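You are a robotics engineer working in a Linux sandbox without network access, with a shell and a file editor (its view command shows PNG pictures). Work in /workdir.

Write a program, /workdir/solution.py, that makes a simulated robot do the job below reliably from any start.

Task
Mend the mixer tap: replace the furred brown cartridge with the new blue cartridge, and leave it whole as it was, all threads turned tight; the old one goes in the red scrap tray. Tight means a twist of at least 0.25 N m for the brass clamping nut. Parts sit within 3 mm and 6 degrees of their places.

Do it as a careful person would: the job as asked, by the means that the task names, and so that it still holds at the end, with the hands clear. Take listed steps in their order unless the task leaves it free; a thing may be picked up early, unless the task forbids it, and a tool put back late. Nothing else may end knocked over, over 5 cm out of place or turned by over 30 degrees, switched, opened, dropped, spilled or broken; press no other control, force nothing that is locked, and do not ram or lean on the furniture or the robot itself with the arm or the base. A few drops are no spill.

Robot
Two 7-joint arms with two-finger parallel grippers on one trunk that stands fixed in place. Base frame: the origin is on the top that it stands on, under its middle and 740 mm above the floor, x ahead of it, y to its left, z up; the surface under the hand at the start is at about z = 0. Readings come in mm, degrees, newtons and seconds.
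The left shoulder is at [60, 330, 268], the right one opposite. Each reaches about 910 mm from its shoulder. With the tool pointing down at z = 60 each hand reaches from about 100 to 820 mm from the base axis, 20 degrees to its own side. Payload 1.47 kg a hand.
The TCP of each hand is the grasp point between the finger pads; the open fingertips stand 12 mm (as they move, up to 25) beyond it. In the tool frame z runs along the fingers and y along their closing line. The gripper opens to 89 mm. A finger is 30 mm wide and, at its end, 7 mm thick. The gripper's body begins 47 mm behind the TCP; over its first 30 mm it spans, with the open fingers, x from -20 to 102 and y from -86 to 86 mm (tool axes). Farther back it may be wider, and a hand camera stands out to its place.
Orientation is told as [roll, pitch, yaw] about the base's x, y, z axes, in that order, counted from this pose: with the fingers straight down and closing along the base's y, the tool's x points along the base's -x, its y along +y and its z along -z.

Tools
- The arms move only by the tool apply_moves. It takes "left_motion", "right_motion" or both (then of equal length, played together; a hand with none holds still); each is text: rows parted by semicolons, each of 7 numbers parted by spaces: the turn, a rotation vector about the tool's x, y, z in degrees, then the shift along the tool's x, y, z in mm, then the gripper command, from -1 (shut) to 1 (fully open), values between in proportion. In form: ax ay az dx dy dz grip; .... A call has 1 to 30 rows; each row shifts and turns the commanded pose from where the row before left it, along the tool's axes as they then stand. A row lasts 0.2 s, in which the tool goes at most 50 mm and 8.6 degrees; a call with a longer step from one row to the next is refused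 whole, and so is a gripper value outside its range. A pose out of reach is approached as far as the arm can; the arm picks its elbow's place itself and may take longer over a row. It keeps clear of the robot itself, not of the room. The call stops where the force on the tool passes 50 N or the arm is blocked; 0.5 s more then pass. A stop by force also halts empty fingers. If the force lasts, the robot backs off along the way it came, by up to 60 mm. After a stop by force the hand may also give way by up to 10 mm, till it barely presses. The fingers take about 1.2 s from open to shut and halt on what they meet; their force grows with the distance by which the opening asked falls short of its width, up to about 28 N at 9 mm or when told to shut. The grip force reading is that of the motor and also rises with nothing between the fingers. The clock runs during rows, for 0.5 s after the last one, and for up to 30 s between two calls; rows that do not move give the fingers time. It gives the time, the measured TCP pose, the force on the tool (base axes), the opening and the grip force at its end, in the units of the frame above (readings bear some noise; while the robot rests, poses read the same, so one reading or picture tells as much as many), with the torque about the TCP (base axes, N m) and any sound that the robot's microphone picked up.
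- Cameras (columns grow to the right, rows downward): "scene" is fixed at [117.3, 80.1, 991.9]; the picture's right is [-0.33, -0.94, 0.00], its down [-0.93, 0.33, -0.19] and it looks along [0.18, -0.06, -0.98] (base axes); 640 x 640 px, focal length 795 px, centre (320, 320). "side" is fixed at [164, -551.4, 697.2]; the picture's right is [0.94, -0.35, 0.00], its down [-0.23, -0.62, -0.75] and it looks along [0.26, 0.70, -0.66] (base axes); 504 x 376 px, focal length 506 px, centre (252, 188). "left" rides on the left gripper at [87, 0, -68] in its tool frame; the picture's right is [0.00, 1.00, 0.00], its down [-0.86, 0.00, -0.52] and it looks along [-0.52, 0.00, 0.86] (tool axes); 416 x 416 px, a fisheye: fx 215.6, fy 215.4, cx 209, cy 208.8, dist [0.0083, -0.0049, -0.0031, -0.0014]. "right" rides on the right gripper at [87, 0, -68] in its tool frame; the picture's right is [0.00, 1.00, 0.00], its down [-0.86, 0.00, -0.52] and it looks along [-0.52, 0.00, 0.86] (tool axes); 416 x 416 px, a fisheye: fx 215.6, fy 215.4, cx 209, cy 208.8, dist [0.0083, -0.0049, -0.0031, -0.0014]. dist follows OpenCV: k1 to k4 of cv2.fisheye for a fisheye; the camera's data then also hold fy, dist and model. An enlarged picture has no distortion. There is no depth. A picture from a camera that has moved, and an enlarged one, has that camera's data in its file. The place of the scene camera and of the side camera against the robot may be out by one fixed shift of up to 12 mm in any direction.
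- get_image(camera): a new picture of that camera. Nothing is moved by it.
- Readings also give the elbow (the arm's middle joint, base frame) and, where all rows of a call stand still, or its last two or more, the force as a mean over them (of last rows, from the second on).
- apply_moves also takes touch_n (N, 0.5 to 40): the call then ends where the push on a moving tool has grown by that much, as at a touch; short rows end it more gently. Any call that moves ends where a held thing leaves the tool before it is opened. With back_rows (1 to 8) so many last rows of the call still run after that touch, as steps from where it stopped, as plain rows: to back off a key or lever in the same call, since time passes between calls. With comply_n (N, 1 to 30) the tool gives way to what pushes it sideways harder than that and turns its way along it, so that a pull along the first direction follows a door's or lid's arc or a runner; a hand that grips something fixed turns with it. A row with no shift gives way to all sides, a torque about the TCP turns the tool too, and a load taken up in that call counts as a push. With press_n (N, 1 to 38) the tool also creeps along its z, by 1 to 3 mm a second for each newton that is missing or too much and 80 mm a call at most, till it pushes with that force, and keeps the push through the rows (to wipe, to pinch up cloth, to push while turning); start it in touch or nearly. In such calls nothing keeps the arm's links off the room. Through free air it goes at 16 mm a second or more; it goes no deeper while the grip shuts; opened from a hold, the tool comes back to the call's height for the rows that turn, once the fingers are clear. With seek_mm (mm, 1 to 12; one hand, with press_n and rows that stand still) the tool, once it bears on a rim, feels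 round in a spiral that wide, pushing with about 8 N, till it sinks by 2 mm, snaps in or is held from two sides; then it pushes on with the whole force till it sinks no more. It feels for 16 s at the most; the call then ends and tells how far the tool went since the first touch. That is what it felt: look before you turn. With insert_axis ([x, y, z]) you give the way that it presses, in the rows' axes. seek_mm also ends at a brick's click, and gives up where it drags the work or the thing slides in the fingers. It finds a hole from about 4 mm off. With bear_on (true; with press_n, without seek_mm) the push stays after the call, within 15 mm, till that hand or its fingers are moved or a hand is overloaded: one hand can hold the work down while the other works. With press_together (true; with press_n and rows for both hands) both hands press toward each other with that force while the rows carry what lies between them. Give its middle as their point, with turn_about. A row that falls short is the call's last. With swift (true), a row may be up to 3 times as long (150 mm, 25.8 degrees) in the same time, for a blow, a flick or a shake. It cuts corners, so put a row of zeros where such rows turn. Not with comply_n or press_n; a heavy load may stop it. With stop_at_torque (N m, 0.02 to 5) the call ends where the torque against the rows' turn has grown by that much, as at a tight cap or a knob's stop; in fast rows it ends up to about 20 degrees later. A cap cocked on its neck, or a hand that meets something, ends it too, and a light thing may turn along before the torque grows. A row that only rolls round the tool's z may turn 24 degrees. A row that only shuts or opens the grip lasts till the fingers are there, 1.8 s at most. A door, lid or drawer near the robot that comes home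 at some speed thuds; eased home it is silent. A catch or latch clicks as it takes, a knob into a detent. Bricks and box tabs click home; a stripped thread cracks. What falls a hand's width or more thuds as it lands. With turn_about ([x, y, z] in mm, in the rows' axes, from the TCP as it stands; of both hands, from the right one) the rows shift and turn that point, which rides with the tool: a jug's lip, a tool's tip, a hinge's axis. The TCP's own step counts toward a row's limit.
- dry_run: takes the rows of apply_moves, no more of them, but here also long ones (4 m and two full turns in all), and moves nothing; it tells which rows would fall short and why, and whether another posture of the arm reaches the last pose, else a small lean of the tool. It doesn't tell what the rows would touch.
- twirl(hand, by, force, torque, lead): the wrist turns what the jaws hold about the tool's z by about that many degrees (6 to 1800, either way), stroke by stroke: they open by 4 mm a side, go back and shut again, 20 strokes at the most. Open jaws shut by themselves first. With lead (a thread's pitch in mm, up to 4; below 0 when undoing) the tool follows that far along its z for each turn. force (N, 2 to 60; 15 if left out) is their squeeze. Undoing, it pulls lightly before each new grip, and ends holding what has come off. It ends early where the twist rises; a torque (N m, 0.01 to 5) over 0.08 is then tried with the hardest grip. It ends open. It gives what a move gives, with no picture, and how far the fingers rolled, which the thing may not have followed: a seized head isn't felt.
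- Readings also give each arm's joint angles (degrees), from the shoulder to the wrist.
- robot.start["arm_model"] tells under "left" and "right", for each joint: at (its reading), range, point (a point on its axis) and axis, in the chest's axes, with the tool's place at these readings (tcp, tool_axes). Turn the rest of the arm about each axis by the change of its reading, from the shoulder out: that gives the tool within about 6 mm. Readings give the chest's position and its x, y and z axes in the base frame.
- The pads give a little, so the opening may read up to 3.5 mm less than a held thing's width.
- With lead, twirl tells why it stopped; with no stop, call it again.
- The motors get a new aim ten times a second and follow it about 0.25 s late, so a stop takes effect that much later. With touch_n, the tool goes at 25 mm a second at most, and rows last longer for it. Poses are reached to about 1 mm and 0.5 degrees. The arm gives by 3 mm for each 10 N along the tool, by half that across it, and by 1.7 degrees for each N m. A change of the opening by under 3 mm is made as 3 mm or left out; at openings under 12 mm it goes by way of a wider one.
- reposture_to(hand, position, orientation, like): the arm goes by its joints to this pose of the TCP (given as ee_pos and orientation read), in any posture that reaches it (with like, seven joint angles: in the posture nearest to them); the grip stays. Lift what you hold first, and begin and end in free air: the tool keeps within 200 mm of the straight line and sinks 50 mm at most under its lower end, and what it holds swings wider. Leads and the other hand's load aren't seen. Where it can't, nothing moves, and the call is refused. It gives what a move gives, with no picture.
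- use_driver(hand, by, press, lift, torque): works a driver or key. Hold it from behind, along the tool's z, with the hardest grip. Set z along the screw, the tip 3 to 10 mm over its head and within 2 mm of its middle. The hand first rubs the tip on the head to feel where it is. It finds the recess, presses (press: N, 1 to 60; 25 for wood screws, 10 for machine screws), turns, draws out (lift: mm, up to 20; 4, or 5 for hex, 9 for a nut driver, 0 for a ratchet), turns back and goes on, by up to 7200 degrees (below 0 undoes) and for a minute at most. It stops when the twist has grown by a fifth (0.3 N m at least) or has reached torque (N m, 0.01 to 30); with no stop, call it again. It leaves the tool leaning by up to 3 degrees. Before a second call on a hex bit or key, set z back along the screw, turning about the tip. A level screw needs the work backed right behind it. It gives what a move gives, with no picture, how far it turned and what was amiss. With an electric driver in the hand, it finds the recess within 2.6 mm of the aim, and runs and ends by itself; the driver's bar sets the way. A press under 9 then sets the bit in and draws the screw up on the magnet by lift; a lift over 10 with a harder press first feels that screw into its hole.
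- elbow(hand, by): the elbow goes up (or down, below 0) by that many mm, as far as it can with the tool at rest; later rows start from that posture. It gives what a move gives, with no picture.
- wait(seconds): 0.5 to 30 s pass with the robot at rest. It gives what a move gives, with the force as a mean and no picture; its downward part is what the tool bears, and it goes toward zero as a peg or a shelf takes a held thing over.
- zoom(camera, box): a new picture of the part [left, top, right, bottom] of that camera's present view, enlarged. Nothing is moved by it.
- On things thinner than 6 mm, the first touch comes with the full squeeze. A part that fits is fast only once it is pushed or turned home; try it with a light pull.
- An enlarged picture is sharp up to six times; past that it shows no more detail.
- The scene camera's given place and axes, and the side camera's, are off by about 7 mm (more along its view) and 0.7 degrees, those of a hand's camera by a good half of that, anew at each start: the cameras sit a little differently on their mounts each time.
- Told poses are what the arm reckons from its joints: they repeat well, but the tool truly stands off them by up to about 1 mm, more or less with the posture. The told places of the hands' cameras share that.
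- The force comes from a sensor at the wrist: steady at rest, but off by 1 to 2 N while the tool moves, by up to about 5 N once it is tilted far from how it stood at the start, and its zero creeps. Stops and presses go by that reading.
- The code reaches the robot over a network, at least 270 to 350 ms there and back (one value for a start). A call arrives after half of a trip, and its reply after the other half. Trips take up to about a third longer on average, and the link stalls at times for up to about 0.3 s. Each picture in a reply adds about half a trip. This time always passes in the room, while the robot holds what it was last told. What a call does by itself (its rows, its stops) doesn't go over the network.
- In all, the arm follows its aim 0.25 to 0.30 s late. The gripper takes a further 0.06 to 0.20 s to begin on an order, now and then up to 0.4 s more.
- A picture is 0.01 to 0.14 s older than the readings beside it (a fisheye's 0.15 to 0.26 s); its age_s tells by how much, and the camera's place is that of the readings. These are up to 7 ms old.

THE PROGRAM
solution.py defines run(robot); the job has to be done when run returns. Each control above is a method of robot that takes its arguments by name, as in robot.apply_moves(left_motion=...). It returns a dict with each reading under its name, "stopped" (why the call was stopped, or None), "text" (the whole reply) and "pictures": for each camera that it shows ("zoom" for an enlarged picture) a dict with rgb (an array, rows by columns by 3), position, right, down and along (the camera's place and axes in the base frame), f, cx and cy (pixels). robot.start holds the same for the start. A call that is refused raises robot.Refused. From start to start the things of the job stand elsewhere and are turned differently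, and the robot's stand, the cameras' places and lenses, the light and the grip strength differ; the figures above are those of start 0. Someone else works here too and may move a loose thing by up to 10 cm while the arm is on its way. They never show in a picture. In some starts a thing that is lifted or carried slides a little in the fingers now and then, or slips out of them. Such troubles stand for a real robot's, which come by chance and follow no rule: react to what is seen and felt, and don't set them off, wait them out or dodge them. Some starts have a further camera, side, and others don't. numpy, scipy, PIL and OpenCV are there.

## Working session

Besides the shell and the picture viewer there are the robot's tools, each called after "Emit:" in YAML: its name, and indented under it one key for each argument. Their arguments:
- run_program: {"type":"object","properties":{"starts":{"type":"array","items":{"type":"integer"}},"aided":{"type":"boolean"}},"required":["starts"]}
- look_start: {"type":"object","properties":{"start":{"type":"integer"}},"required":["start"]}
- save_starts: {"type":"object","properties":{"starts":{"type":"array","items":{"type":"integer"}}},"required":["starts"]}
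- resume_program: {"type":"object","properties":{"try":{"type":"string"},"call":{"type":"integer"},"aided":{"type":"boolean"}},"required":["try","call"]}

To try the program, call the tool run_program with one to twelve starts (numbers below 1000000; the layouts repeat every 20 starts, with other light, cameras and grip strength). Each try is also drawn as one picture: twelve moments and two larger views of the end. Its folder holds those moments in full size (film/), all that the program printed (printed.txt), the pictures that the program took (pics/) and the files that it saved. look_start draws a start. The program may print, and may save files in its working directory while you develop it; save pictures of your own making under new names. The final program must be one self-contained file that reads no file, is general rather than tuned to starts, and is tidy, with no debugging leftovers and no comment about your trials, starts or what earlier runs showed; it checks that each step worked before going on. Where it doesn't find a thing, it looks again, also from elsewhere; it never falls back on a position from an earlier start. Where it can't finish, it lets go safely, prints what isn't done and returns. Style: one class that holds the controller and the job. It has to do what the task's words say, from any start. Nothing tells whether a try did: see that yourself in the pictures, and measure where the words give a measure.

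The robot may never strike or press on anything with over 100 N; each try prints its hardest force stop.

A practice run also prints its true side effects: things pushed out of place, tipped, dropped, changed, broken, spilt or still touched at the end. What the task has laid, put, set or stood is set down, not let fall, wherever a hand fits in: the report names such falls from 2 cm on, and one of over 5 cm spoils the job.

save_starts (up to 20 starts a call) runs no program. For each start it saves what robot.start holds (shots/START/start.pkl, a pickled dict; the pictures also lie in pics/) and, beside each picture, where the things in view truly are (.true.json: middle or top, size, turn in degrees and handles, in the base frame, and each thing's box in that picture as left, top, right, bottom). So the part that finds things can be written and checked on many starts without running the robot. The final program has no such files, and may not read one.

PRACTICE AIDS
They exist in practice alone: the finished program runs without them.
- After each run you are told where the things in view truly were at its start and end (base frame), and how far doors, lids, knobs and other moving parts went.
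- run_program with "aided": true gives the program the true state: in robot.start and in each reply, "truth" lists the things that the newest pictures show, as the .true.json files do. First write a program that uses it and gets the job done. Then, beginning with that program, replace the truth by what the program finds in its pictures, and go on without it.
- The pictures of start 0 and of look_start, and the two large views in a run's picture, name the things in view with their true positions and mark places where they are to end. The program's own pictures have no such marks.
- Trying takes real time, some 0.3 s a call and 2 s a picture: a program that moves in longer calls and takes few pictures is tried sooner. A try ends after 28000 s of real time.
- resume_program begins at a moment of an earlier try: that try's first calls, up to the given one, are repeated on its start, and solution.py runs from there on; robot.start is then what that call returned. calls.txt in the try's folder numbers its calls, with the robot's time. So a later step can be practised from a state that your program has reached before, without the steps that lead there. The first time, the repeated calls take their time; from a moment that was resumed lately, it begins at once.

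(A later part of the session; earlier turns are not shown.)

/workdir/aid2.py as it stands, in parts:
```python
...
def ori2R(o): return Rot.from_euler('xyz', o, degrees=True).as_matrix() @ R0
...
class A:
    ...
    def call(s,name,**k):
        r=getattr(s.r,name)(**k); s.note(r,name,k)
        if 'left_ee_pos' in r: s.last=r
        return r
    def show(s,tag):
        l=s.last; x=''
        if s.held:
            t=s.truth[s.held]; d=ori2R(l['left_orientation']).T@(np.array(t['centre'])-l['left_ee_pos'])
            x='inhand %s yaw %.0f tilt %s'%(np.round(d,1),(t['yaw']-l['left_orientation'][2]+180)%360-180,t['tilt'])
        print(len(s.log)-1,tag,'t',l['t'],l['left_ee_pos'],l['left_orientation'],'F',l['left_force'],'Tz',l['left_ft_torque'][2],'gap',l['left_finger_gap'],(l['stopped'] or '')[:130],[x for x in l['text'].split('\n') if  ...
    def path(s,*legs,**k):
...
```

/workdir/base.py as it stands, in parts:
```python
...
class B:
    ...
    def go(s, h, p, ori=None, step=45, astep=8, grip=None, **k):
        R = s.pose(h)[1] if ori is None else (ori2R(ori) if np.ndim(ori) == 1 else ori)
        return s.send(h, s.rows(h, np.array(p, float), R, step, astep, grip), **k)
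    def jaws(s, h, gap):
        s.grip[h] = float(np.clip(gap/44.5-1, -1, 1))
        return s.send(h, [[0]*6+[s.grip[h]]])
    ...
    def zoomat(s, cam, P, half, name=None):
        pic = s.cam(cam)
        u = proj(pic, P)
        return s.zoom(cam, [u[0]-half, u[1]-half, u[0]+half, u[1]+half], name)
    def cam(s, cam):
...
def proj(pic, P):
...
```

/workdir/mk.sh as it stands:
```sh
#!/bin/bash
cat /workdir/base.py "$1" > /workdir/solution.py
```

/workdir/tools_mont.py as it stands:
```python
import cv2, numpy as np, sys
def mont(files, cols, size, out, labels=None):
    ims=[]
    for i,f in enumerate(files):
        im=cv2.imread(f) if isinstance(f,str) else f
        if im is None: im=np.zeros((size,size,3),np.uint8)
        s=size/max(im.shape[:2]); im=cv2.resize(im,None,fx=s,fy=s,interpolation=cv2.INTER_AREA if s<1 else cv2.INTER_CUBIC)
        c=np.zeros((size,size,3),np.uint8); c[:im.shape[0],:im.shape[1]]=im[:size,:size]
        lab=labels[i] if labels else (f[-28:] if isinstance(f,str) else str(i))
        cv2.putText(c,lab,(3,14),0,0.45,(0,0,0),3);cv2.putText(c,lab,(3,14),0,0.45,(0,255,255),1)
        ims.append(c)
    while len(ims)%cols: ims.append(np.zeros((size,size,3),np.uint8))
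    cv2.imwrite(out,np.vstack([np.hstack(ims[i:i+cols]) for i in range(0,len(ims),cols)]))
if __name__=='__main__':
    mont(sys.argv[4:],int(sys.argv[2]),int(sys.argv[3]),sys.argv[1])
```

```bash
cd /workdir && grep -n "nut" runs/016_start10/printed.txt | head -12 | cut -c1-250; grep -n "dome" runs/016_start10/printed.txt | cut -c1-220; echo; grep -n "nut " runs/016_start8/printed.txt | head -8| cut -c1-250; grep REACH runs/016_*/printed.txt | cut -c1-300; python3 tools_mont.py v/a.png 3 500 runs/002_start0/tap_side.png runs/002_start0/cart_side.png runs/004_start0/s.png shots/0/pics/000_side.png shots/3/pics/000_side.png shots/7/pics/000_side.png
```

```text
31:62 nut grip t 110.1 [304.5, 135.0, 116.8] [0.1, -0.1, 0.0] F [-2.0, 2.4, 4.1] Tz 0.18 gap 42.5   inhand [-0.5 -0.  16.8] yaw -90 tilt 0
37:78 nut up t 158.6 [304.1, 133.9, 194.6] [-0.3, 0.2, -120.3] F [0.2, -0.1, -0.8] Tz -0.02 gap 42.5   inhand [-1.4 -0.4 18.6] yaw 90 tilt 0
38:80 nut over t 165.1 [435.2, 415.0, 194.1] [0.0, 0.3, 30.2] F [0.0, -0.2, -0.8] Tz -0.02 gap 42.5   inhand [-0.8 -0.4 18.1] yaw 90 tilt 0
39:81 nut low t 166.9 [434.8, 415.3, 53.9] [0.1, 0.1, 30.0] F [0.1, -0.2, -0.8] Tz 0.0 gap 42.5   inhand [-1.4 -0.  17.9] yaw 90 tilt 0
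40:82 nut down t 168.9 [434.5, 414.8, 42.8] [0.1, 0.1, 29.9] F [-0.5, -0.1, 0.6] Tz 0.0 gap 42.5 stopped in row 6 (left hand): the force on the tool changed by as much as was asked; the commanded pose now lies on the row's line  inhand [-0.6 -0.1 17.
61:   seen nut [435.0, 415.0, 25.0] 120.0 0
63:121 nut grip t 242.5 [436.0, 414.3, 40.8] [-0.1, -0.4, 30.4] F [0.1, 0.1, -0.1] Tz -0.01 gap 42.5   inhand [ 0.3 -0.2 15.8] yaw 90 tilt 0
64:122 nut lifted t 244.5 [435.1, 413.9, 200.5] [-0.1, -0.3, 30.4] F [0.5, 0.5, -0.7] Tz -0.01 gap 42.5   inhand [ 0.1  0.2 16.5] yaw 90 tilt 0
65:125 nut over t 253.7 [305.9, 133.7, 193.9] [0.1, -0.2, -48.0] F [0.3, 0.1, -0.9] Tz 0.01 gap 42.5   inhand [ 0.2  0.2 15.9] yaw 90 tilt 0
66:127 nut touch t 257.4 [306.3, 133.7, 143.2] [0.1, -0.2, -48.0] F [0.4, 0.0, 0.4] Tz -0.01 gap 42.5 stopped in row 12 (left hand): the force on the tool changed by as much as was asked; the commanded pose now lies on the row's lin  inhand [ 0.5 -0.
68:     {'name': 'brass clamping nut', 'centre': [306.0, 134.0, 123.0], 'size': [43.0, 49.0, 29.0], 'yaw': 102.0, 'tilt': 0, 'foot_top_z': [108.0, 137.0]}
70:     {'name': 'brass clamping nut', 'centre': [305.0, 135.0, 104.0], 'size': [43.0, 49.0, 29.0], 'yaw': 163.0, 'tilt': 0, 'foot_top_z': [89.0, 118.0]}
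25:51 dome grip t 88.4 [305.4, 135.1, 120.4] [0.1, -0.1, 0.0] F [2.2, 2.1, 0.3] Tz -0.04 gap 54.8   inhand [ 0.4 -0.1 18.4] yaw -90 tilt 0
26:53 dome up t 92.1 [304.5, 135.1, 202.7] [0.0, -0.1, -0.1] F [0.0, 0.0, 0.0] Tz -0.01 gap 54.8  ['heard: pop'] inhand [ 0.5 -0.1 17.7] yaw -90 tilt 0
27:55 dome over t 95.6 [360.0, 419.6, 202.9] [-0.1, -0.1, 20.0] F [0.7, -0.2, -0.4] Tz 0.02 gap 54.8   inhand [ 0.2 -0.5 17.9] yaw -90 tilt 0
28:56 dome low t 97.5 [359.8, 419.8, 62.8] [-0.1, -0.1, 20.2] F [0.1, -0.4, 0.3] Tz -0.01 gap 54.8   inhand [-0.2  0.1 17.8] yaw -90 tilt 0
29:57 dome down t 99.7 [360.5, 419.6, 48.3] [-0.1, -0.1, 20.1] F [0.3, 0.0, 0.7] Tz -0.01 gap 54.8 stopped in row 7 (left hand): the force on the tool changed by as much as was asked; the commanded pose now lies on the r
81:   seen dome [300.0, 413.0, 30.0] -69.0 0
83:155 dome grip t 336.9 [299.6, 413.1, 49.0] [0.2, 0.0, 19.9] F [0.5, 0.0, 0.2] Tz 0.01 gap 54.8   inhand [-0.3 -0.3 19. ] yaw -89 tilt 0
84:156 dome lifted t 338.9 [299.1, 412.9, 202.4] [0.1, 0.1, 19.9] F [0.5, 0.2, -0.5] Tz -0.02 gap 54.8   inhand [ 0.   0.1 19.4] yaw -89 tilt 0
85:158 dome over t 342.6 [305.4, 134.7, 202.1] [0.1, -0.1, 0.2] F [0.6, 0.2, -0.4] Tz -0.01 gap 54.8   inhand [-0.6  0.3 19.1] yaw -88 tilt 0
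86:160 dome touch t 347.4 [305.6, 134.8, 122.4] [0.1, 0.0, 0.3] F [0.1, 0.3, 0.8] Tz -0.02 gap 54.8 stopped in row 18 (left hand): the force on the tool changed by as much as was asked; the commanded pose now lies on the
87:161 dome press t 349.9 [307.1, 134.9, 114.7] [0.2, -0.2, 0.3] F [-3.5, 7.7, 19.4] Tz -0.03 gap 54.8  ['heard: snap'] inhand [ 2.1  0.1 12.7] yaw -88 tilt 0
88:   fitted {'name': 'chrome dome cover', 'centre': [305.0, 135.0, 102.0], 'size': [55.0, 55.0, 40.0], 'yaw': -88.0, 'tilt': 0, 'foot_top_z': [82.0, 123.0]}

50:64 nut grip t 116.1 [304.8, 185.7, 116.5] [0.3, 0.1, 0.0] F [1.0, 2.7, 0.3] Tz 0.16 gap 42.4   inhand [-0.2 -0.8 16.5] yaw -90 tilt 0
56:80 nut up t 162.8 [304.1, 184.7, 195.2] [0.3, 0.1, -120.2] F [0.1, 0.3, -0.4] Tz -0.01 gap 42.4   inhand [-0.7  0.1 30.2] yaw 90 tilt 2
57:82 nut over t 169.3 [434.2, 465.1, 194.6] [-0.1, 0.0, 30.3] F [0.3, 0.1, -0.8] Tz 0.0 gap 42.4   inhand [-6.  -1.2 32.6] yaw 90 tilt 36
58:83 nut low t 171.2 [440.6, 468.1, 63.3] [-0.2, -1.2, 30.0] F [6.1, 4.2, 15.3] Tz 0.01 gap 42.4   inhand [-4.1 -0.4 30.4] yaw 90 tilt 24
59:84 nut down t 172.6 [441.0, 468.5, 61.1] [-0.3, -1.5, 30.0] F [0.4, 0.4, -1.0] Tz 0.0 gap 42.4 stopped in row 3 (left hand): the force on the tool changed by as much as was asked; the commanded pose now lies on the row's line  inhand [-4.3 -1.  29
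81:   seen nut [451.0, 473.0, 25.0] 120.0 0
83:124 nut grip t 253.6 [450.2, 472.0, 40.1] [-0.1, 0.3, 29.9] F [0.6, 0.3, -0.1] Tz 0.0 gap 42.4   inhand [-1.6 -0.9 15.1] yaw 90 tilt 0
84:125 nut lifted t 255.6 [450.1, 473.0, 200.4] [-0.2, 0.4, 29.9] F [0.0, 0.4, -0.5] Tz 0.01 gap 42.4   inhand [-1.8 -0.9 15.4] yaw 90 tilt 0
```

View /workdir/v/a.png

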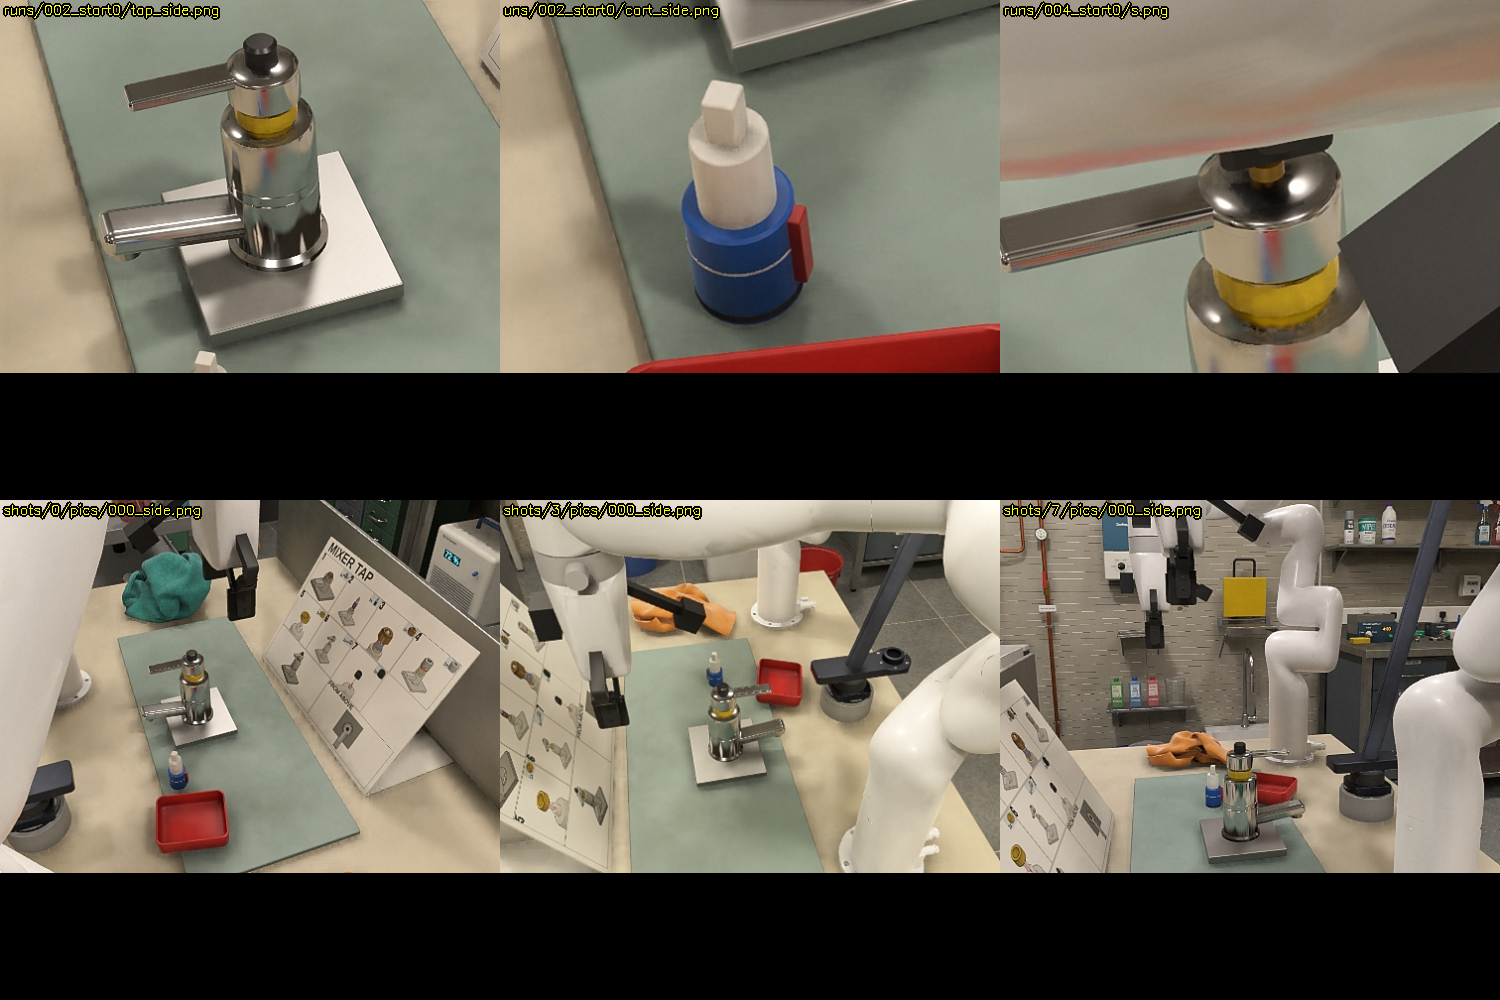

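```bash
cd /workdir && python3 -c "
import pickle
for s in (7,):
    d=pickle.load(open(f'shots/{s}/start.pkl','rb'))
    print({k:v for k,v in d['pictures']['side'].items() if k!='rgb'}); print(d['left_ee_pos'],d['right_ee_pos'],d['left_joint angles']); print(d['arm_model']['left'])
"
cat > e13.py <<'E'
def run(robot):
    b=B(robot)
    b.go('right',[250,-420,420],[0,0,0])
    pic=b.cam('side'); C=np.array(pic['position'])
    P=np.array([330,200,330.])
    d=P-C; az=np.degrees(np.arctan2(d[1],d[0])); print(az,d)
    for k,(yaw,gaps) in enumerate((((az+90)%180,(89,19)),(az%180,(89,42,19)))):
        b.go('left',P,[0,0,yaw])
        for g in gaps:
            b.jaws('left',g); b.show('left')
            p=b.zoomat('side',P+[0,0,90],110,'hand_%d_%d'%(k,g)); pickle.dump((b.last['left_ee_pos'],b.last['left_orientation']),open('pose_%d_%d.pkl'%(k,g),'wb'))
    for x,y in ((400,300),(430,250),(400,0),(350,300)):
      for yaw in (90,135,180,225):
        b.go('left',[x,y,300],[0,0,yaw])
        R=Rot.from_euler('z',yaw,degrees=True).as_matrix()@ori2R([0,80,0])
        rows=b.rows('left',np.array([x,y,35.]),R)
        r=b.call('dry_run',left_motion='; '.join(' '.join('%.3f'%v for v in row) for row in rows))
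        print(x,y,yaw,np.round(R[:,2],2),r['text'][:400])
E
./mk.sh e13.py
```

```text
{'position': array([395.1, 844. , 402.5]), 'right': array([-0.9816,  0.1911,  0.    ]), 'down': array([ 0.0358,  0.184 , -0.9823]), 'along': array([-0.1878, -0.9642, -0.1874]), 'f': 516.5, 'cx': 252.0, 'cy': 188.0, 'age_s': 0.082}
[346.4, 182.3, 406.3] [377.3, -106.2, 324.6] [60.1, -30.8, -21.9, 113.3, -11.1, 95.6, -140.0]
{'at': [60.09, -30.79, -21.9, 113.33, -11.12, 95.58, -140.04], 'range': [[-175.0, 175.0], [-116.0, 118.0], [-175.0, 175.0], [-3.0, 181.0], [-175.0, 175.0], [-95.0, 178.0], [-175.0, 175.0]], 'point': [[60.0, 330.0, 0.0], [60.0, 330.0, 0.0], [-14.8, 460.0, 251.7], [23.1, 433.5, 276.7], [288.3, 230.6, 385.2], [288.3, 230.6, 385.2], [346.5, 182.0, 288.1]], 'axis': [[0.0, 0.0, -1.0], [0.8668, 0.4986, 0.0], [0.2552, -0.4438, -0.859], [0.6445, 0.7404, -0.1909], [-0.7629, 0.6394, -0.0959], [0.6423, 0.7665, 0.0011], [0.0003, -0.0017, 1.0]], 'slides': [False, False, False, False, False, False, False], 'tcp': [346.5, 182.2, 138.3], 'tool_axes': [[-1.0, 0.0001, 0.0003], [0.0001, 1.0, 0.0017], [-0.0003, 0.0017, -1.0]]}
```

Emit:
run_program:
  starts: [7]

```text
start 7: the program crashed; ended at 9 s after 4 calls; force stops 0; side effects: none; picture: runs/017_start7/film.png
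truly, at the start (base frame, mm): new blue cartridge middle [278.0, -66.0, 49.0], turned -102.0 degrees; yellow limit ring middle [255.0, 85.0, 129.0], turned -90.0 degrees; chrome dome cover middle [255.0, 85.0, 102.0], turned -90.0 degrees; chrome tap lever middle [226.0, 85.0, 152.0], turned -90.0 degrees; black lever cap middle [255.0, 85.0, 169.0], turned -90.0 degrees; red scrap tray top [174.0, -88.0, 14.0], turned -33.0 degrees; red scrap tray middle [174.0, -88.0, 25.0], turned -33.0 degrees; tap body middle [231.0, 85.0, 52.0], turned -90.0 degrees; tap service board middle [290.0, 85.0, 5.0], turned -90.0 degrees; tap leaflet middle [562.0, 137.0, 133.0], turned -91.0 degrees; orange towel middle [292.0, -369.0, 23.0], its own corners [[268.0, -413.0, 3.0], [401.0, -485.0, 11.0], [405.0, -419.0, 25.0], [155.0, -358.0, 3.0]], 26% lying open
truly, at the end (base frame, mm): new blue cartridge middle [278.0, -66.0, 49.0], turned -102.0 degrees; yellow limit ring middle [255.0, 85.0, 129.0], turned -90.0 degrees; chrome dome cover middle [255.0, 85.0, 102.0], turned -90.0 degrees; chrome tap lever middle [226.0, 85.0, 152.0], turned -90.0 degrees; black lever cap middle [255.0, 85.0, 169.0], turned -90.0 degrees; red scrap tray top [174.0, -88.0, 14.0], turned -33.0 degrees; tap body middle [231.0, 85.0, 52.0], turned -90.0 degrees; tap leaflet middle [562.0, 137.0, 133.0], turned -91.0 degrees; tap service board middle [290.0, 85.0, 5.0], turned -90.0 degrees; orange towel middle [292.0, -369.0, 23.0], its own corners [[268.0, -413.0, 3.0], [401.0, -485.0, 11.0], [405.0, -419.0, 25.0], [155.0, -358.0, 3.0]], 26% lying open; teal work t-shirt middle [311.0, 544.0, 46.0], its own corners (two of the hem, then the upper outer ends) [[354.0, 642.0, 2.0], [335.0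, 610.0, 1.0], [271.0, 641.0, 31.0], [285.0, 640.0, 4.0]], the middle of its top edge [289.0, 485.0, 79.0], 12% lying open
-95.77224788558743 [ -65.1 -644.   -72.5]
 t 8.6 pos [329.9, 199.7, 329.3] ori [0.1, -0.1, 174.1] F [0.1, -0.1, 0.1] T [0.02, 0.02, 0.0] gap 88.8 ff 0.0 j7 16.1  
Traceback (most recent call last):
  File "solution.py", line 116, in run
    p=b.zoomat('side',P+[0,0,90],110,'hand_%d_%d'%(k,g)); pickle.dump((b.last['left_ee_pos'],b.last['left_orientation']),open('pose_%d_%d.pkl'%(k,g),'wb'))
  File "solution.py", line 58, in zoomat
    return s.zoom(cam, [u[0]-half, u[1]-half, u[0]+half, u[1]+half], name)
           ~~~~~~^^^^^^^^^^^^^^^^^^^^^^^^^^^^^^^^^^^^^^^^^^^^^^^^^^^^^^^^^
  File "solution.py", line 52, in zoom
    r = s.call('zoom', camera=cam, box=[int(round(b)) for b in box]); pic = r['pictures']['zoom']
  File "solution.py", line 14, in call
    r = getattr(s.r, name)(**k)
Refused: -35 is not a number from 0 to 376
```

```bash
cd /workdir && sed -i 's/P=np.array(\[330,200,330.\])/P=np.array([350,260,150.])/; s/b.go(.left.,P,\[0,0,yaw\])/b.go("left",[350,260,300],[0,0,yaw]); b.go("left",P,[0,0,yaw])/; s/P+\[0,0,90\],110/P+[0,0,100],125/' e13.py && sed -i 's/    for x,y in ((400,300)/    b.go("left",[350,260,300])\n    for x,y in ((400,300)/' e13.py && ./mk.sh e13.py && cat e13.py
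```

```text
def run(robot):
    b=B(robot)
    b.go('right',[250,-420,420],[0,0,0])
    pic=b.cam('side'); C=np.array(pic['position'])
    P=np.array([350,260,150.])
    d=P-C; az=np.degrees(np.arctan2(d[1],d[0])); print(az,d)
    for k,(yaw,gaps) in enumerate((((az+90)%180,(89,19)),(az%180,(89,42,19)))):
        b.go("left",[350,260,300],[0,0,yaw]); b.go("left",P,[0,0,yaw])
        for g in gaps:
            b.jaws('left',g); b.show('left')
            p=b.zoomat('side',P+[0,0,100],125,'hand_%d_%d'%(k,g)); pickle.dump((b.last['left_ee_pos'],b.last['left_orientation']),open('pose_%d_%d.pkl'%(k,g),'wb'))
    b.go("left",[350,260,300])
    for x,y in ((400,300),(430,250),(400,0),(350,300)):
      for yaw in (90,135,180,225):
        b.go('left',[x,y,300],[0,0,yaw])
        R=Rot.from_euler('z',yaw,degrees=True).as_matrix()@ori2R([0,80,0])
        rows=b.rows('left',np.array([x,y,35.]),R)
        r=b.call('dry_run',left_motion='; '.join(' '.join('%.3f'%v for v in row) for row in rows))
        print(x,y,yaw,np.round(R[:,2],2),r['text'][:400])
```

Emit:
run_program:
  starts: [7]
  aided: true

```text
start 7: the program ran to its end; ended at 69 s after 48 calls; force stops 0; side effects: none; picture: runs/018_start7/film.png
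truly, at the start (base frame, mm): new blue cartridge middle [278.0, -66.0, 49.0], turned -102.0 degrees; yellow limit ring middle [255.0, 85.0, 129.0], turned -90.0 degrees; chrome dome cover middle [255.0, 85.0, 102.0], turned -90.0 degrees; chrome tap lever middle [226.0, 85.0, 152.0], turned -90.0 degrees; black lever cap middle [255.0, 85.0, 169.0], turned -90.0 degrees; red scrap tray top [174.0, -88.0, 14.0], turned -33.0 degrees; red scrap tray middle [174.0, -88.0, 25.0], turned -33.0 degrees; tap body middle [231.0, 85.0, 52.0], turned -90.0 degrees; tap service board middle [290.0, 85.0, 5.0], turned -90.0 degrees; tap leaflet middle [562.0, 137.0, 133.0], turned -91.0 degrees; orange towel middle [292.0, -369.0, 23.0], its own corners [[268.0, -413.0, 3.0], [401.0, -485.0, 11.0], [405.0, -419.0, 25.0], [155.0, -358.0, 3.0]], 26% lying open
truly, at the end (base frame, mm): new blue cartridge middle [278.0, -66.0, 49.0], turned -102.0 degrees; yellow limit ring middle [255.0, 85.0, 129.0], turned -90.0 degrees; chrome dome cover middle [255.0, 85.0, 102.0], turned -90.0 degrees; chrome tap lever middle [226.0, 85.0, 152.0], turned -90.0 degrees; black lever cap middle [255.0, 85.0, 169.0], turned -90.0 degrees; red scrap tray top [174.0, -88.0, 14.0], turned -33.0 degrees; tap leaflet middle [562.0, 137.0, 133.0], turned -91.0 degrees; teal work t-shirt middle [311.0, 544.0, 46.0], its own corners (two of the hem, then the upper outer ends) [[354.0, 642.0, 2.0], [335.0, 610.0, 1.0], [271.0, 641.0, 31.0], [285.0, 640.0, 4.0]], the middle of its top edge [289.0, 485.0, 79.0], 12% lying open; tap body middle [231.0, 85.0, 52.0], turned -90.0 degrees; tap service board middle [290.0, 85.0, 5.0], turned -90.0 degrees; orange towel middle [292.0, -369.0, 23.0],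 its own corners [[268.0, -413.0, 3.0], [401.0, -485.0, 11.0], [405.0, -419.0, 25.0], [155.0, -358.0, 3.0]], 26% lying open
-94.41596063368719 [ -45.1 -584.  -252.5]
 t 10.2 pos [350.0, 259.6, 150.3] ori [0.0, 0.1, 175.4] F [-0.1, -0.2, 0.2] T [0.03, 0.0, 0.0] gap 88.8 ff 0.1 j7 8.9  
 t 12.6 pos [350.1, 259.6, 150.2] ori [0.0, 0.1, 175.4] F [0.1, -0.2, 0.3] T [0.02, 0.01, 0.0] gap 19.2 ff 0.0 j7 8.9  
 t 19.9 pos [349.6, 260.3, 149.9] ori [0.0, 0.1, 85.6] F [-0.1, 0.0, 0.1] T [0.01, -0.02, 0.01] gap 88.8 ff 0.2 j7 -71.1  
 t 22.2 pos [349.6, 260.3, 149.8] ori [0.0, 0.1, 85.6] F [-0.1, -0.1, 0.2] T [0.02, -0.02, 0.01] gap 42.4 ff 0.0 j7 -71.1  
 t 24.2 pos [349.6, 260.3, 149.8] ori [0.0, 0.1, 85.6] F [-0.2, -0.1, 0.1] T [0.02, -0.03, 0.0] gap 19.2 ff 0.1 j7 -71.1  
400 300 90 [-0.   -0.98 -0.17] every row is in reach
400 300 135 [ 0.7  -0.7  -0.17] every row is in reach
400 300 180 [ 0.98 -0.   -0.17] left hand would fall short: row 10, 11 (row 10: joint 4, 7 at its end (1 is at the shoulder); short by 9.0 mm and 3.0 degrees; no clear posture reaches the last pose from here; it does with the tool turned by [2.0, -11.0, 10.0] degrees about the base axes)
400 300 225 [ 0.7   0.7  -0.17] every row is in reach
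430 250 90 [-0.   -0.98 -0.17] every row is in reach
430 250 135 [ 0.7  -0.7  -0.17] every row is in reach
430 250 180 [ 0.98 -0.   -0.17] every row is in reach
430 250 225 [ 0.7   0.7  -0.17] every row is in reach
400 0 90 [-0.   -0.98 -0.17] every row is in reach
400 0 135 [ 0.7  -0.7  -0.17] every row is in reach
400 0 180 [ 0.98 -0.   -0.17] every row is in reach
400 0 225 [ 0.7   0.7  -0.17] every row is in reach
350 300 90 [-0.   -0.98 -0.17] every row is in reach
350 300 135 [ 0.7  -0.7  -0.17] left hand would fall short: row 9, 10, 11 (row 9: the arm would meet the robot's body; short by 3.0 mm and 1.0 degrees; another posture of the arm reaches the last pose)
350 300 180 [ 0.98 -0.   -0.17] left hand would fall short: row 5, 6, 7, 8, 9, 10, 11 (row 5: joint 4 at its end (1 is at the shoulder); short by 11.0 mm and 3.0 degrees; no clear posture reaches the last pose from here; it does with the tool turned by [5.0, 0.0, 30.0] degrees about the base axes)
350 300 225 [ 0.7   0.7  -0.17] every row is in reach
```

```bash
cd /workdir && cat > /tmp/h.py <<'E'
import sys; sys.path.insert(0,'/workdir')
from base import *
from tools_mont import mont
ims=[]
for k,g in ((0,89),(0,19),(1,89),(1,19)):
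    d='runs/018_start7/'
    pic=pickle.load(open(d+'hand_%d_%d.pkl'%(k,g),'rb')); p,o=pickle.load(open(d+'pose_%d_%d.pkl'%(k,g),'rb')); R=ori2R(o)
    a=np.arange(-150,150,0.5); z=np.arange(-300,50,0.5)
    ax=R[:,0] if k==0 else R[:,1]
    P=np.array(p)+a[None,:,None]*ax+z[:,None,None]*R[:,2]
    uv=proj(pic,P).astype(np.float32)
    im=cv2.remap(pic['rgb'][...,::-1].copy(),uv[...,0],uv[...,1],cv2.INTER_CUBIC)
    for v in range(-150,150,50): cv2.line(im,((v+150)*2,0),((v+150)*2,700),(0,255,0) if v==0 else (0,160,255),1)
    for v in range(-300,50,50): cv2.line(im,(0,(v+300)*2),(600,(v+300)*2),(0,255,0) if v==0 else (0,160,255),1)
    ims.append(im)
cv2.imwrite('v/a.png',np.vstack([np.hstack(ims[:2]),np.hstack(ims[2:])]))
E
python3 /tmp/h.py
```

```text
(no output)
```

View /workdir/v/a.png

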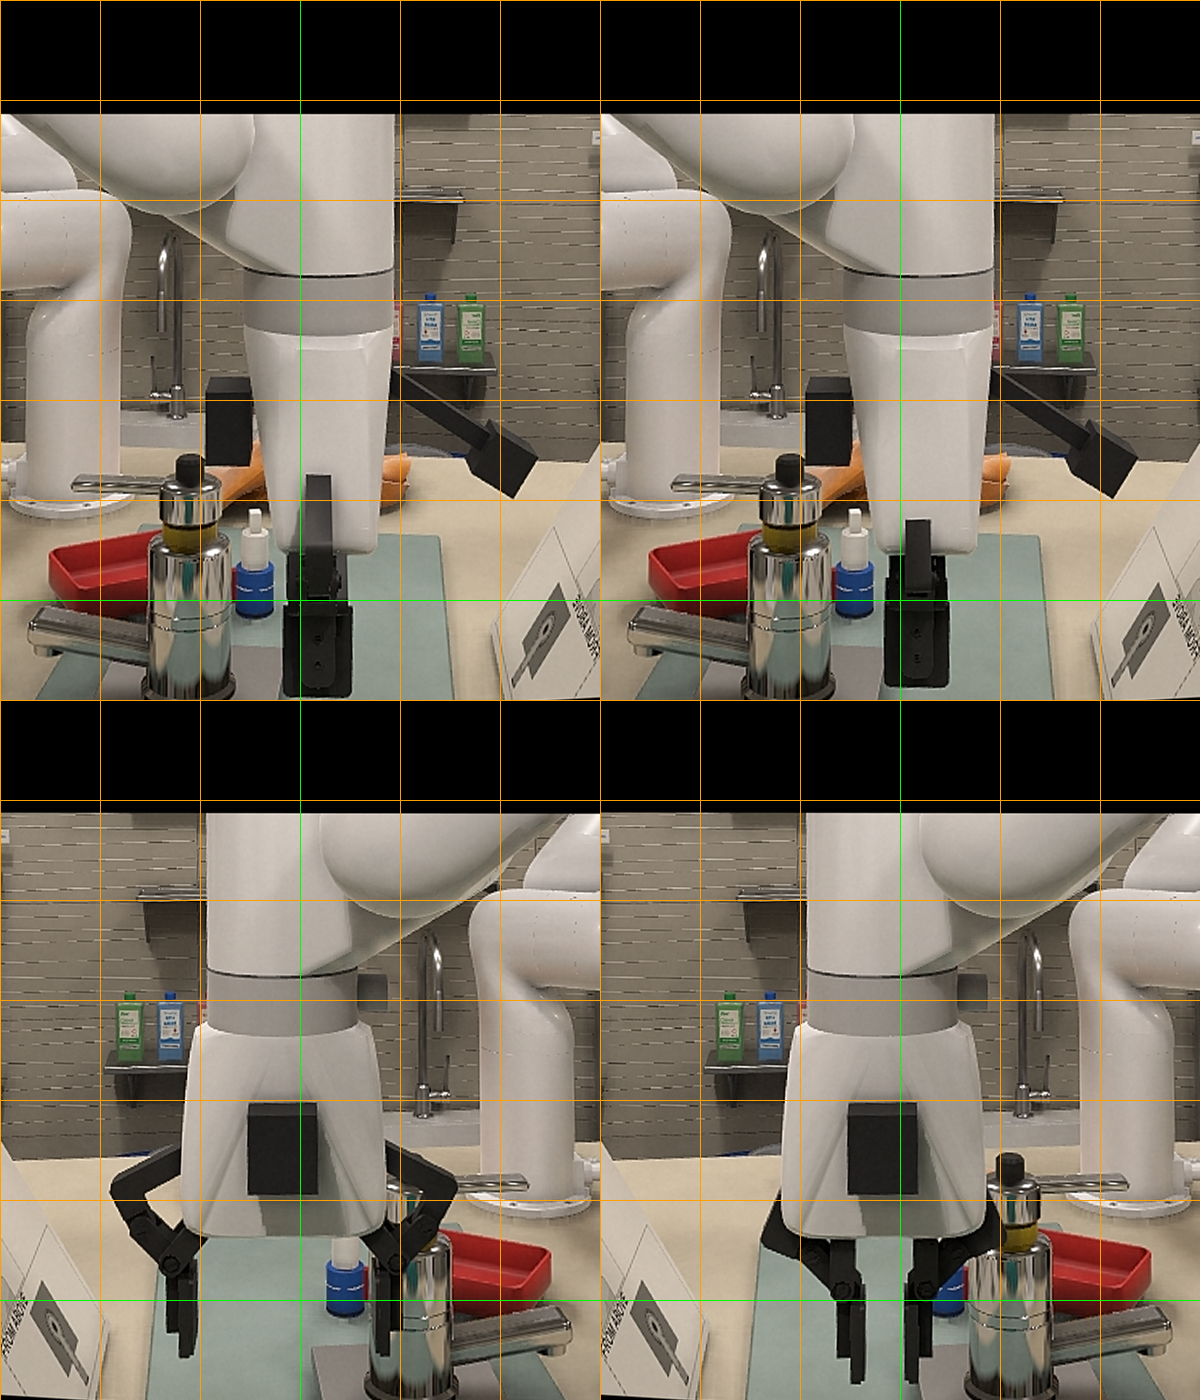

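```bash
mkdir -p /workdir/dev && cd /workdir/dev && cat > vis.py <<'E'
import cv2
import numpy as np
from types import SimpleNamespace
from scipy.ndimage import gaussian_filter1d, maximum_filter1d
from scipy.spatial.transform import Rotation

UP = np.array([0.0, 0.0, 1.0])


def unit(v):
    return v / np.maximum(np.linalg.norm(v, axis=-1, keepdims=True), 1e-9)


def pose(at=(0, 0, 0), roll=0.0, pitch=0.0, yaw=0.0):
    """A 4 x 4 placement from a point and turns in degrees about the fixed x, y and z."""
    m = np.eye(4)
    m[:3, :3] = Rotation.from_euler('xyz', [roll, pitch, yaw], degrees=True).as_matrix()
    m[:3, 3] = at
    return m


def place(m, points):
    return np.asarray(points, float) @ m[:3, :3].T + m[:3, 3]


def lathe(profile, sides=48):
    """The rings of a turned solid; the (radius, height) profile runs out along its foot, up and in."""
    angle = np.arange(sides) * 2 * np.pi / sides
    return np.array([np.stack([r * np.cos(angle), r * np.sin(angle), np.full(sides, z)], 1) for r, z in profile])


def block(x, y, z):
    """The rings of a box with the given ranges."""
    rim = np.array([[x[1], y[0]], [x[1], y[1]], [x[0], y[1]], [x[0], y[0]]], float)
    middle = np.tile(rim.mean(0), (4, 1))
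    return np.array([np.c_[ring, np.full(4, h)] for ring, h in ((middle, z[0]), (rim, z[0]), (rim, z[1]), (middle, z[1]))])


def mesh(*solids):
    """Faces of the solids, and short pieces of all their edges with the normals on either side."""
    faces, normals, edges = [], [], []
    for rings in solids:
        beside = np.roll(rings, -1, 1)
        quads = np.stack([rings[:-1], beside[:-1], beside[1:], rings[1:]], 2)
        normal = unit(np.cross(quads[:, :, 2] - quads[:, :, 0], quads[:, :, 3] - quads[:, :, 1]))
        faces.append(quads.reshape(-1, 4, 3))
        normals.append(normal.reshape(-1, 3))
        edges.append(np.stack([rings[:-1], beside[:-1], np.roll(normal, 1, 0), normal], 2).reshape(-1, 4, 3))
        edges.append(np.stack([rings[:-1], rings[1:], np.roll(normal, 1, 1), normal], 2).reshape(-1, 4, 3))
    edges = np.concatenate(edges)
    span = edges[:, 1] - edges[:, 0]
    count = np.ceil(np.linalg.norm(span, axis=1) / 2.0).astype(int)
    which = np.repeat(np.arange(len(edges)), count)
    share = np.concatenate([(np.arange(n) + 0.5) / n for n in count if n])
    sides = edges[which, 2:]
    return SimpleNamespace(faces=np.concatenate(faces), normals=np.concatenate(normals), sides=sides,
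                           points=edges[which, 0] + span[which] * share[:, None],
                           steps=span[which] / count[which, None],
                           sharp=np.sum(sides[:, 0] * sides[:, 1], 1) < 0.85)


def hidden(shape, at, eye, points):
    """Which of the points a shape at this placement hides from the eye."""
    back = np.linalg.inv(at)
    eye = place(back, eye)
    rays = place(back, points) - eye
    depth = np.sum((shape.faces[:, 0] - eye) * shape.normals, 1)
    faces, normals, depth = shape.faces[depth < 0] - eye, shape.normals[depth < 0], depth[depth < 0]
    walls = np.cross(faces, np.roll(faces, -1, 1)).astype(np.float32)
    inside = np.ones((len(rays), len(faces)), bool)
    for k in range(4):
        inside &= rays.astype(np.float32) @ walls[:, k].T <= 0
    reach = 1 - 0.8 / np.linalg.norm(rays, axis=1)
    return np.any(inside & (depth > (rays @ normals.T) * reach[:, None]), 1)


def outline(shape, at, view, others=()):
    """Points and steps along the edges of a shape that show in a view."""
    eye = view.frame[:3, 3]
    front = np.einsum('nkj,nj->nk', shape.sides, place(np.linalg.inv(at), eye) - shape.points) > 0
    keep = (front[:, 0] != front[:, 1]) | (shape.sharp & front[:, 0])
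    points, steps = place(at, shape.points[keep]), shape.steps[keep] @ at[:3, :3].T
    for other, other_at in [(shape, at), *others]:
        seen = ~hidden(other, other_at, eye, points)
        points, steps = points[seen], steps[seen]
    return points, steps


def make_view(picture, mend=np.eye(4)):
    """A picture with its camera's placement, mended by a correction in the camera's own axes."""
    frame = np.eye(4)
    axes = np.array([picture['right'], picture['down'], picture['along']], float).T
    frame[:3, :3] = Rotation.from_matrix(axes).as_matrix()
    frame[:3, 3] = picture['position']
    rgb = np.asarray(picture['rgb'], np.float32)
    return SimpleNamespace(rgb=rgb, tone=cv2.GaussianBlur(np.log(rgb + 25), (0, 0), 0.8), frame=frame @ mend,
                           focal=np.array([picture['f'], picture.get('fy', picture['f'])]),
                           centre=np.array([picture['cx'], picture['cy']]) - 0.5,
                           dist=picture['dist'] if picture.get('model') == 'fisheye' else None)


def project(view, points):
    local = (np.asarray(points, float) - view.frame[:3, 3]) @ view.frame[:3, :3]
    if view.dist is None:
        return view.centre + view.focal * local[..., :2] / np.maximum(local[..., 2:], 1e-6)
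    angle = np.arctan2(np.linalg.norm(local[..., :2], axis=-1), local[..., 2])
    bent = angle * (1 + sum(k * angle ** (2 * i + 2) for i, k in enumerate(view.dist)))
    return view.centre + view.focal * unit(local[..., :2]) * bent[..., None]


def sample(image, pixels):
    pixels = pixels.astype(np.float32)
    return cv2.remap(image, pixels[..., 0], pixels[..., 1], cv2.INTER_LINEAR, borderMode=cv2.BORDER_REPLICATE)


def edge_profiles(view, points, steps, reach):
    """How much like an edge the picture looks at each pixel across the given edge pieces."""
    pixels = project(view, points)
    along = project(view, points + steps) - pixels
    across = unit(along)[:, ::-1] * [1, -1]
    line = pixels[:, None] + across[:, None] * np.arange(-reach, reach + 1)[:, None]
    tones = sum(sample(view.tone, line + k * unit(along)[:, None]) for k in (-3, -1, 1, 3)) / 4
    slope = np.linalg.norm(np.gradient(tones, axis=1), axis=2)
    crest = np.maximum(slope - gaussian_filter1d(slope, 3.0, axis=1), 0)
    inside = np.all((line > 1) & (line < np.array(view.rgb.shape[1::-1]) - 2), 2)
    return crest / (crest + 0.02) * inside, across, np.linalg.norm(along, axis=1) * inside[:, reach]


def nudge(at, pivot, change):
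    """A placement after a shift (mm) and a turn (degrees, about the pivot) along the base axes."""
    m = np.eye(4)
    m[:3, :3] = Rotation.from_rotvec(change[3:], degrees=True).as_matrix()
    m[:3, 3] = pivot + change[:3] - m[:3, :3] @ pivot
    return m @ at


def fit(shape, at, views, freedom, others=()):
    """Lays a shape's edges on those in the views. The rows of freedom are the likely errors of the guess,
    as a shift and a turn. Gives the placement, the mean edge strength and the edges' length in mm."""
    rng = np.random.default_rng(0)
    freedom = np.asarray(freedom, float)
    middle = (shape.points.min(0) + shape.points.max(0)) / 2
    total = np.zeros(len(freedom))
    for spread in (1.0, 0.4, 0.15):
        pivot = place(at, middle)
        seen = []
        for view in views:
            points, steps = outline(shape, at, view, others)
            moves = freedom[:, None, :3] + np.cross(np.radians(freedom[:, None, 3:]), points - pivot)
            flow = (project(view, points + moves * 0.01) - project(view, points)) * 100
            seen.append((view, points, steps, flow))
        scale = np.sqrt(np.mean(np.concatenate([np.sum(flow ** 2, (0, 2)) for *_, flow in seen])) / 2)
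        reach = int(np.clip(3 * spread * scale, 8, 90))
        rows = []
        for view, points, steps, flow in seen:
            profile, across, length = edge_profiles(view, points, steps, reach)
            size = np.linalg.norm(points - view.frame[:3, 3], axis=1) / view.focal[0]
            rows.append((profile, np.sum(flow * across, 2).T, length * size))
        profile, gain, length = (np.concatenate(column) for column in zip(*rows))
        weight = length / max(length.sum(), 1.0)
        mean, cover = np.zeros(len(freedom)), np.eye(len(freedom)) * spread ** 2
        for _ in range(9):
            blur = 0.3 * np.sqrt(np.mean(np.sum(gain @ cover * gain, 1)))
            soft = gaussian_filter1d(maximum_filter1d(profile, 1 + 2 * int(blur / 2), axis=1), max(blur, 0.3), axis=1)
            tries = rng.multivariate_normal(mean, cover, 400)
            grid = np.stack(np.broadcast_arrays(tries @ gain.T + reach, np.arange(len(gain))), 2)
            worth = sample(soft.astype(np.float32), grid) @ weight - 0.002 * np.sum((tries + total) ** 2, 1)
            best = tries[np.argsort(-worth)[:40]]
            mean, cover = best.mean(0), 0.8 * np.atleast_2d(np.cov(best.T)) + 0.2 * cover
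        total += mean
        at = nudge(at, pivot, mean @ freedom)
    return at, float(worth.max()), float(length.sum())
E
cat > data.py <<'E'
import pickle,glob,cv2,numpy as np,sys,time
sys.path.insert(0,'/workdir')
from tools_mont import mont
from vis import *
RUNS=[d for d in sorted(glob.glob('/workdir/runs/01[56]_start*')) if d[-10:]!='015_start2']
_c={}
def shots(d,tag=None):
    if d not in _c: _c[d]=pickle.load(open(d+'/log.pkl','rb'))[1]
    return [s for s in _c[d] if tag is None or s['tag']==tag]
def pic(d,s):
    p=dict(s['cam']); p['rgb']=cv2.imread(d+'/'+s['file'])[...,::-1].copy(); return p
def axis(s,n):
    t=s['truth'][n]; k=np.radians(t['yaw']-90); off={'lever':28.6,'blue':1.7,'brown':1.7}.get(n,0)
    return np.array(t['centre'][:2])-off*np.array([np.cos(k),np.sin(k)])
def tpose(s,n):
    t=s['truth'][n]; return pose([*axis(s,n),t['foot_top_z'][0]],yaw=t['yaw']-90)
def tool(s): return pose(s['pos'],*s['ori'])@np.diag([-1.,1,-1,1])
def draw(view,items,scale=1,others=()):
    im=cv2.resize(view.rgb[...,::-1].astype(np.uint8),None,fx=scale,fy=scale,interpolation=cv2.INTER_CUBIC)
    for sh,at in items:
        P,S=outline(sh,at,view,others)
        for u in project(view,P): cv2.circle(im,tuple(int(round(v*16)) for v in (u+0.5)*scale-0.5),14,(255,0,255),-1,cv2.LINE_AA,4)
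    return im
def free(*v): return np.diag(np.array(v,float))[np.array(v)>0]
E
cat > t1.py <<'E'
from data import *
cap=mesh(lathe([(0,0),(9.5,0),(9.5,12.2),(7.7,14),(0,14)]))
ims=[]
for d in RUNS[:3]:
    for s in shots(d,'cal'):
        v=make_view(pic(d,s)); t=time.time()
        at,w,L=fit(cap,tpose(s,'cap'),[v],free(3,3,3,0,0,0))
        print(d[-8:],np.round(at[:3,3]-tpose(s,'cap')[:3,3],2),round(w,3),round(L),round(time.time()-t,2))
        ims.append(draw(v,[(cap,at)]))
mont(ims,5,330,'../v/a.png')
E
python3 t1.py
```

```text
5_start1 [-0.62  0.06 -2.84] 0.576 138 0.02
5_start1 [-0.07  0.23 -3.04] 0.589 138 0.02
5_start1 [-0.32  0.77 -2.46] 0.544 139 0.02
5_start1 [-1.17  0.02 -2.56] 0.58 126 0.02
5_start1 [-1.34  1.07 -4.51] 0.667 139 0.02
5_start3 [ 5.3   0.56 -3.54] 0.607 138 0.02
5_start3 [-3.31  4.35 -3.79] 0.608 139 0.02
5_start3 [-5.92 -5.06 -4.15] 0.537 138 0.02
5_start3 [-6.   -5.23 -0.96] 0.574 121 0.02
5_start3 [-4.38  4.05 -3.47] 0.628 139 0.02
5_start4 [-2.61 -9.25 -2.63] 0.209 138 0.02
5_start4 [ 9.38 -4.43  1.27] 0.204 140 0.02
5_start4 [ 4.41  3.65 -1.93] 0.137 139 0.02
5_start4 [-0.52  8.07 -0.89] 0.253 127 0.02
5_start4 [ 2.2   5.13 -0.28] 0.152 137 0.02
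```

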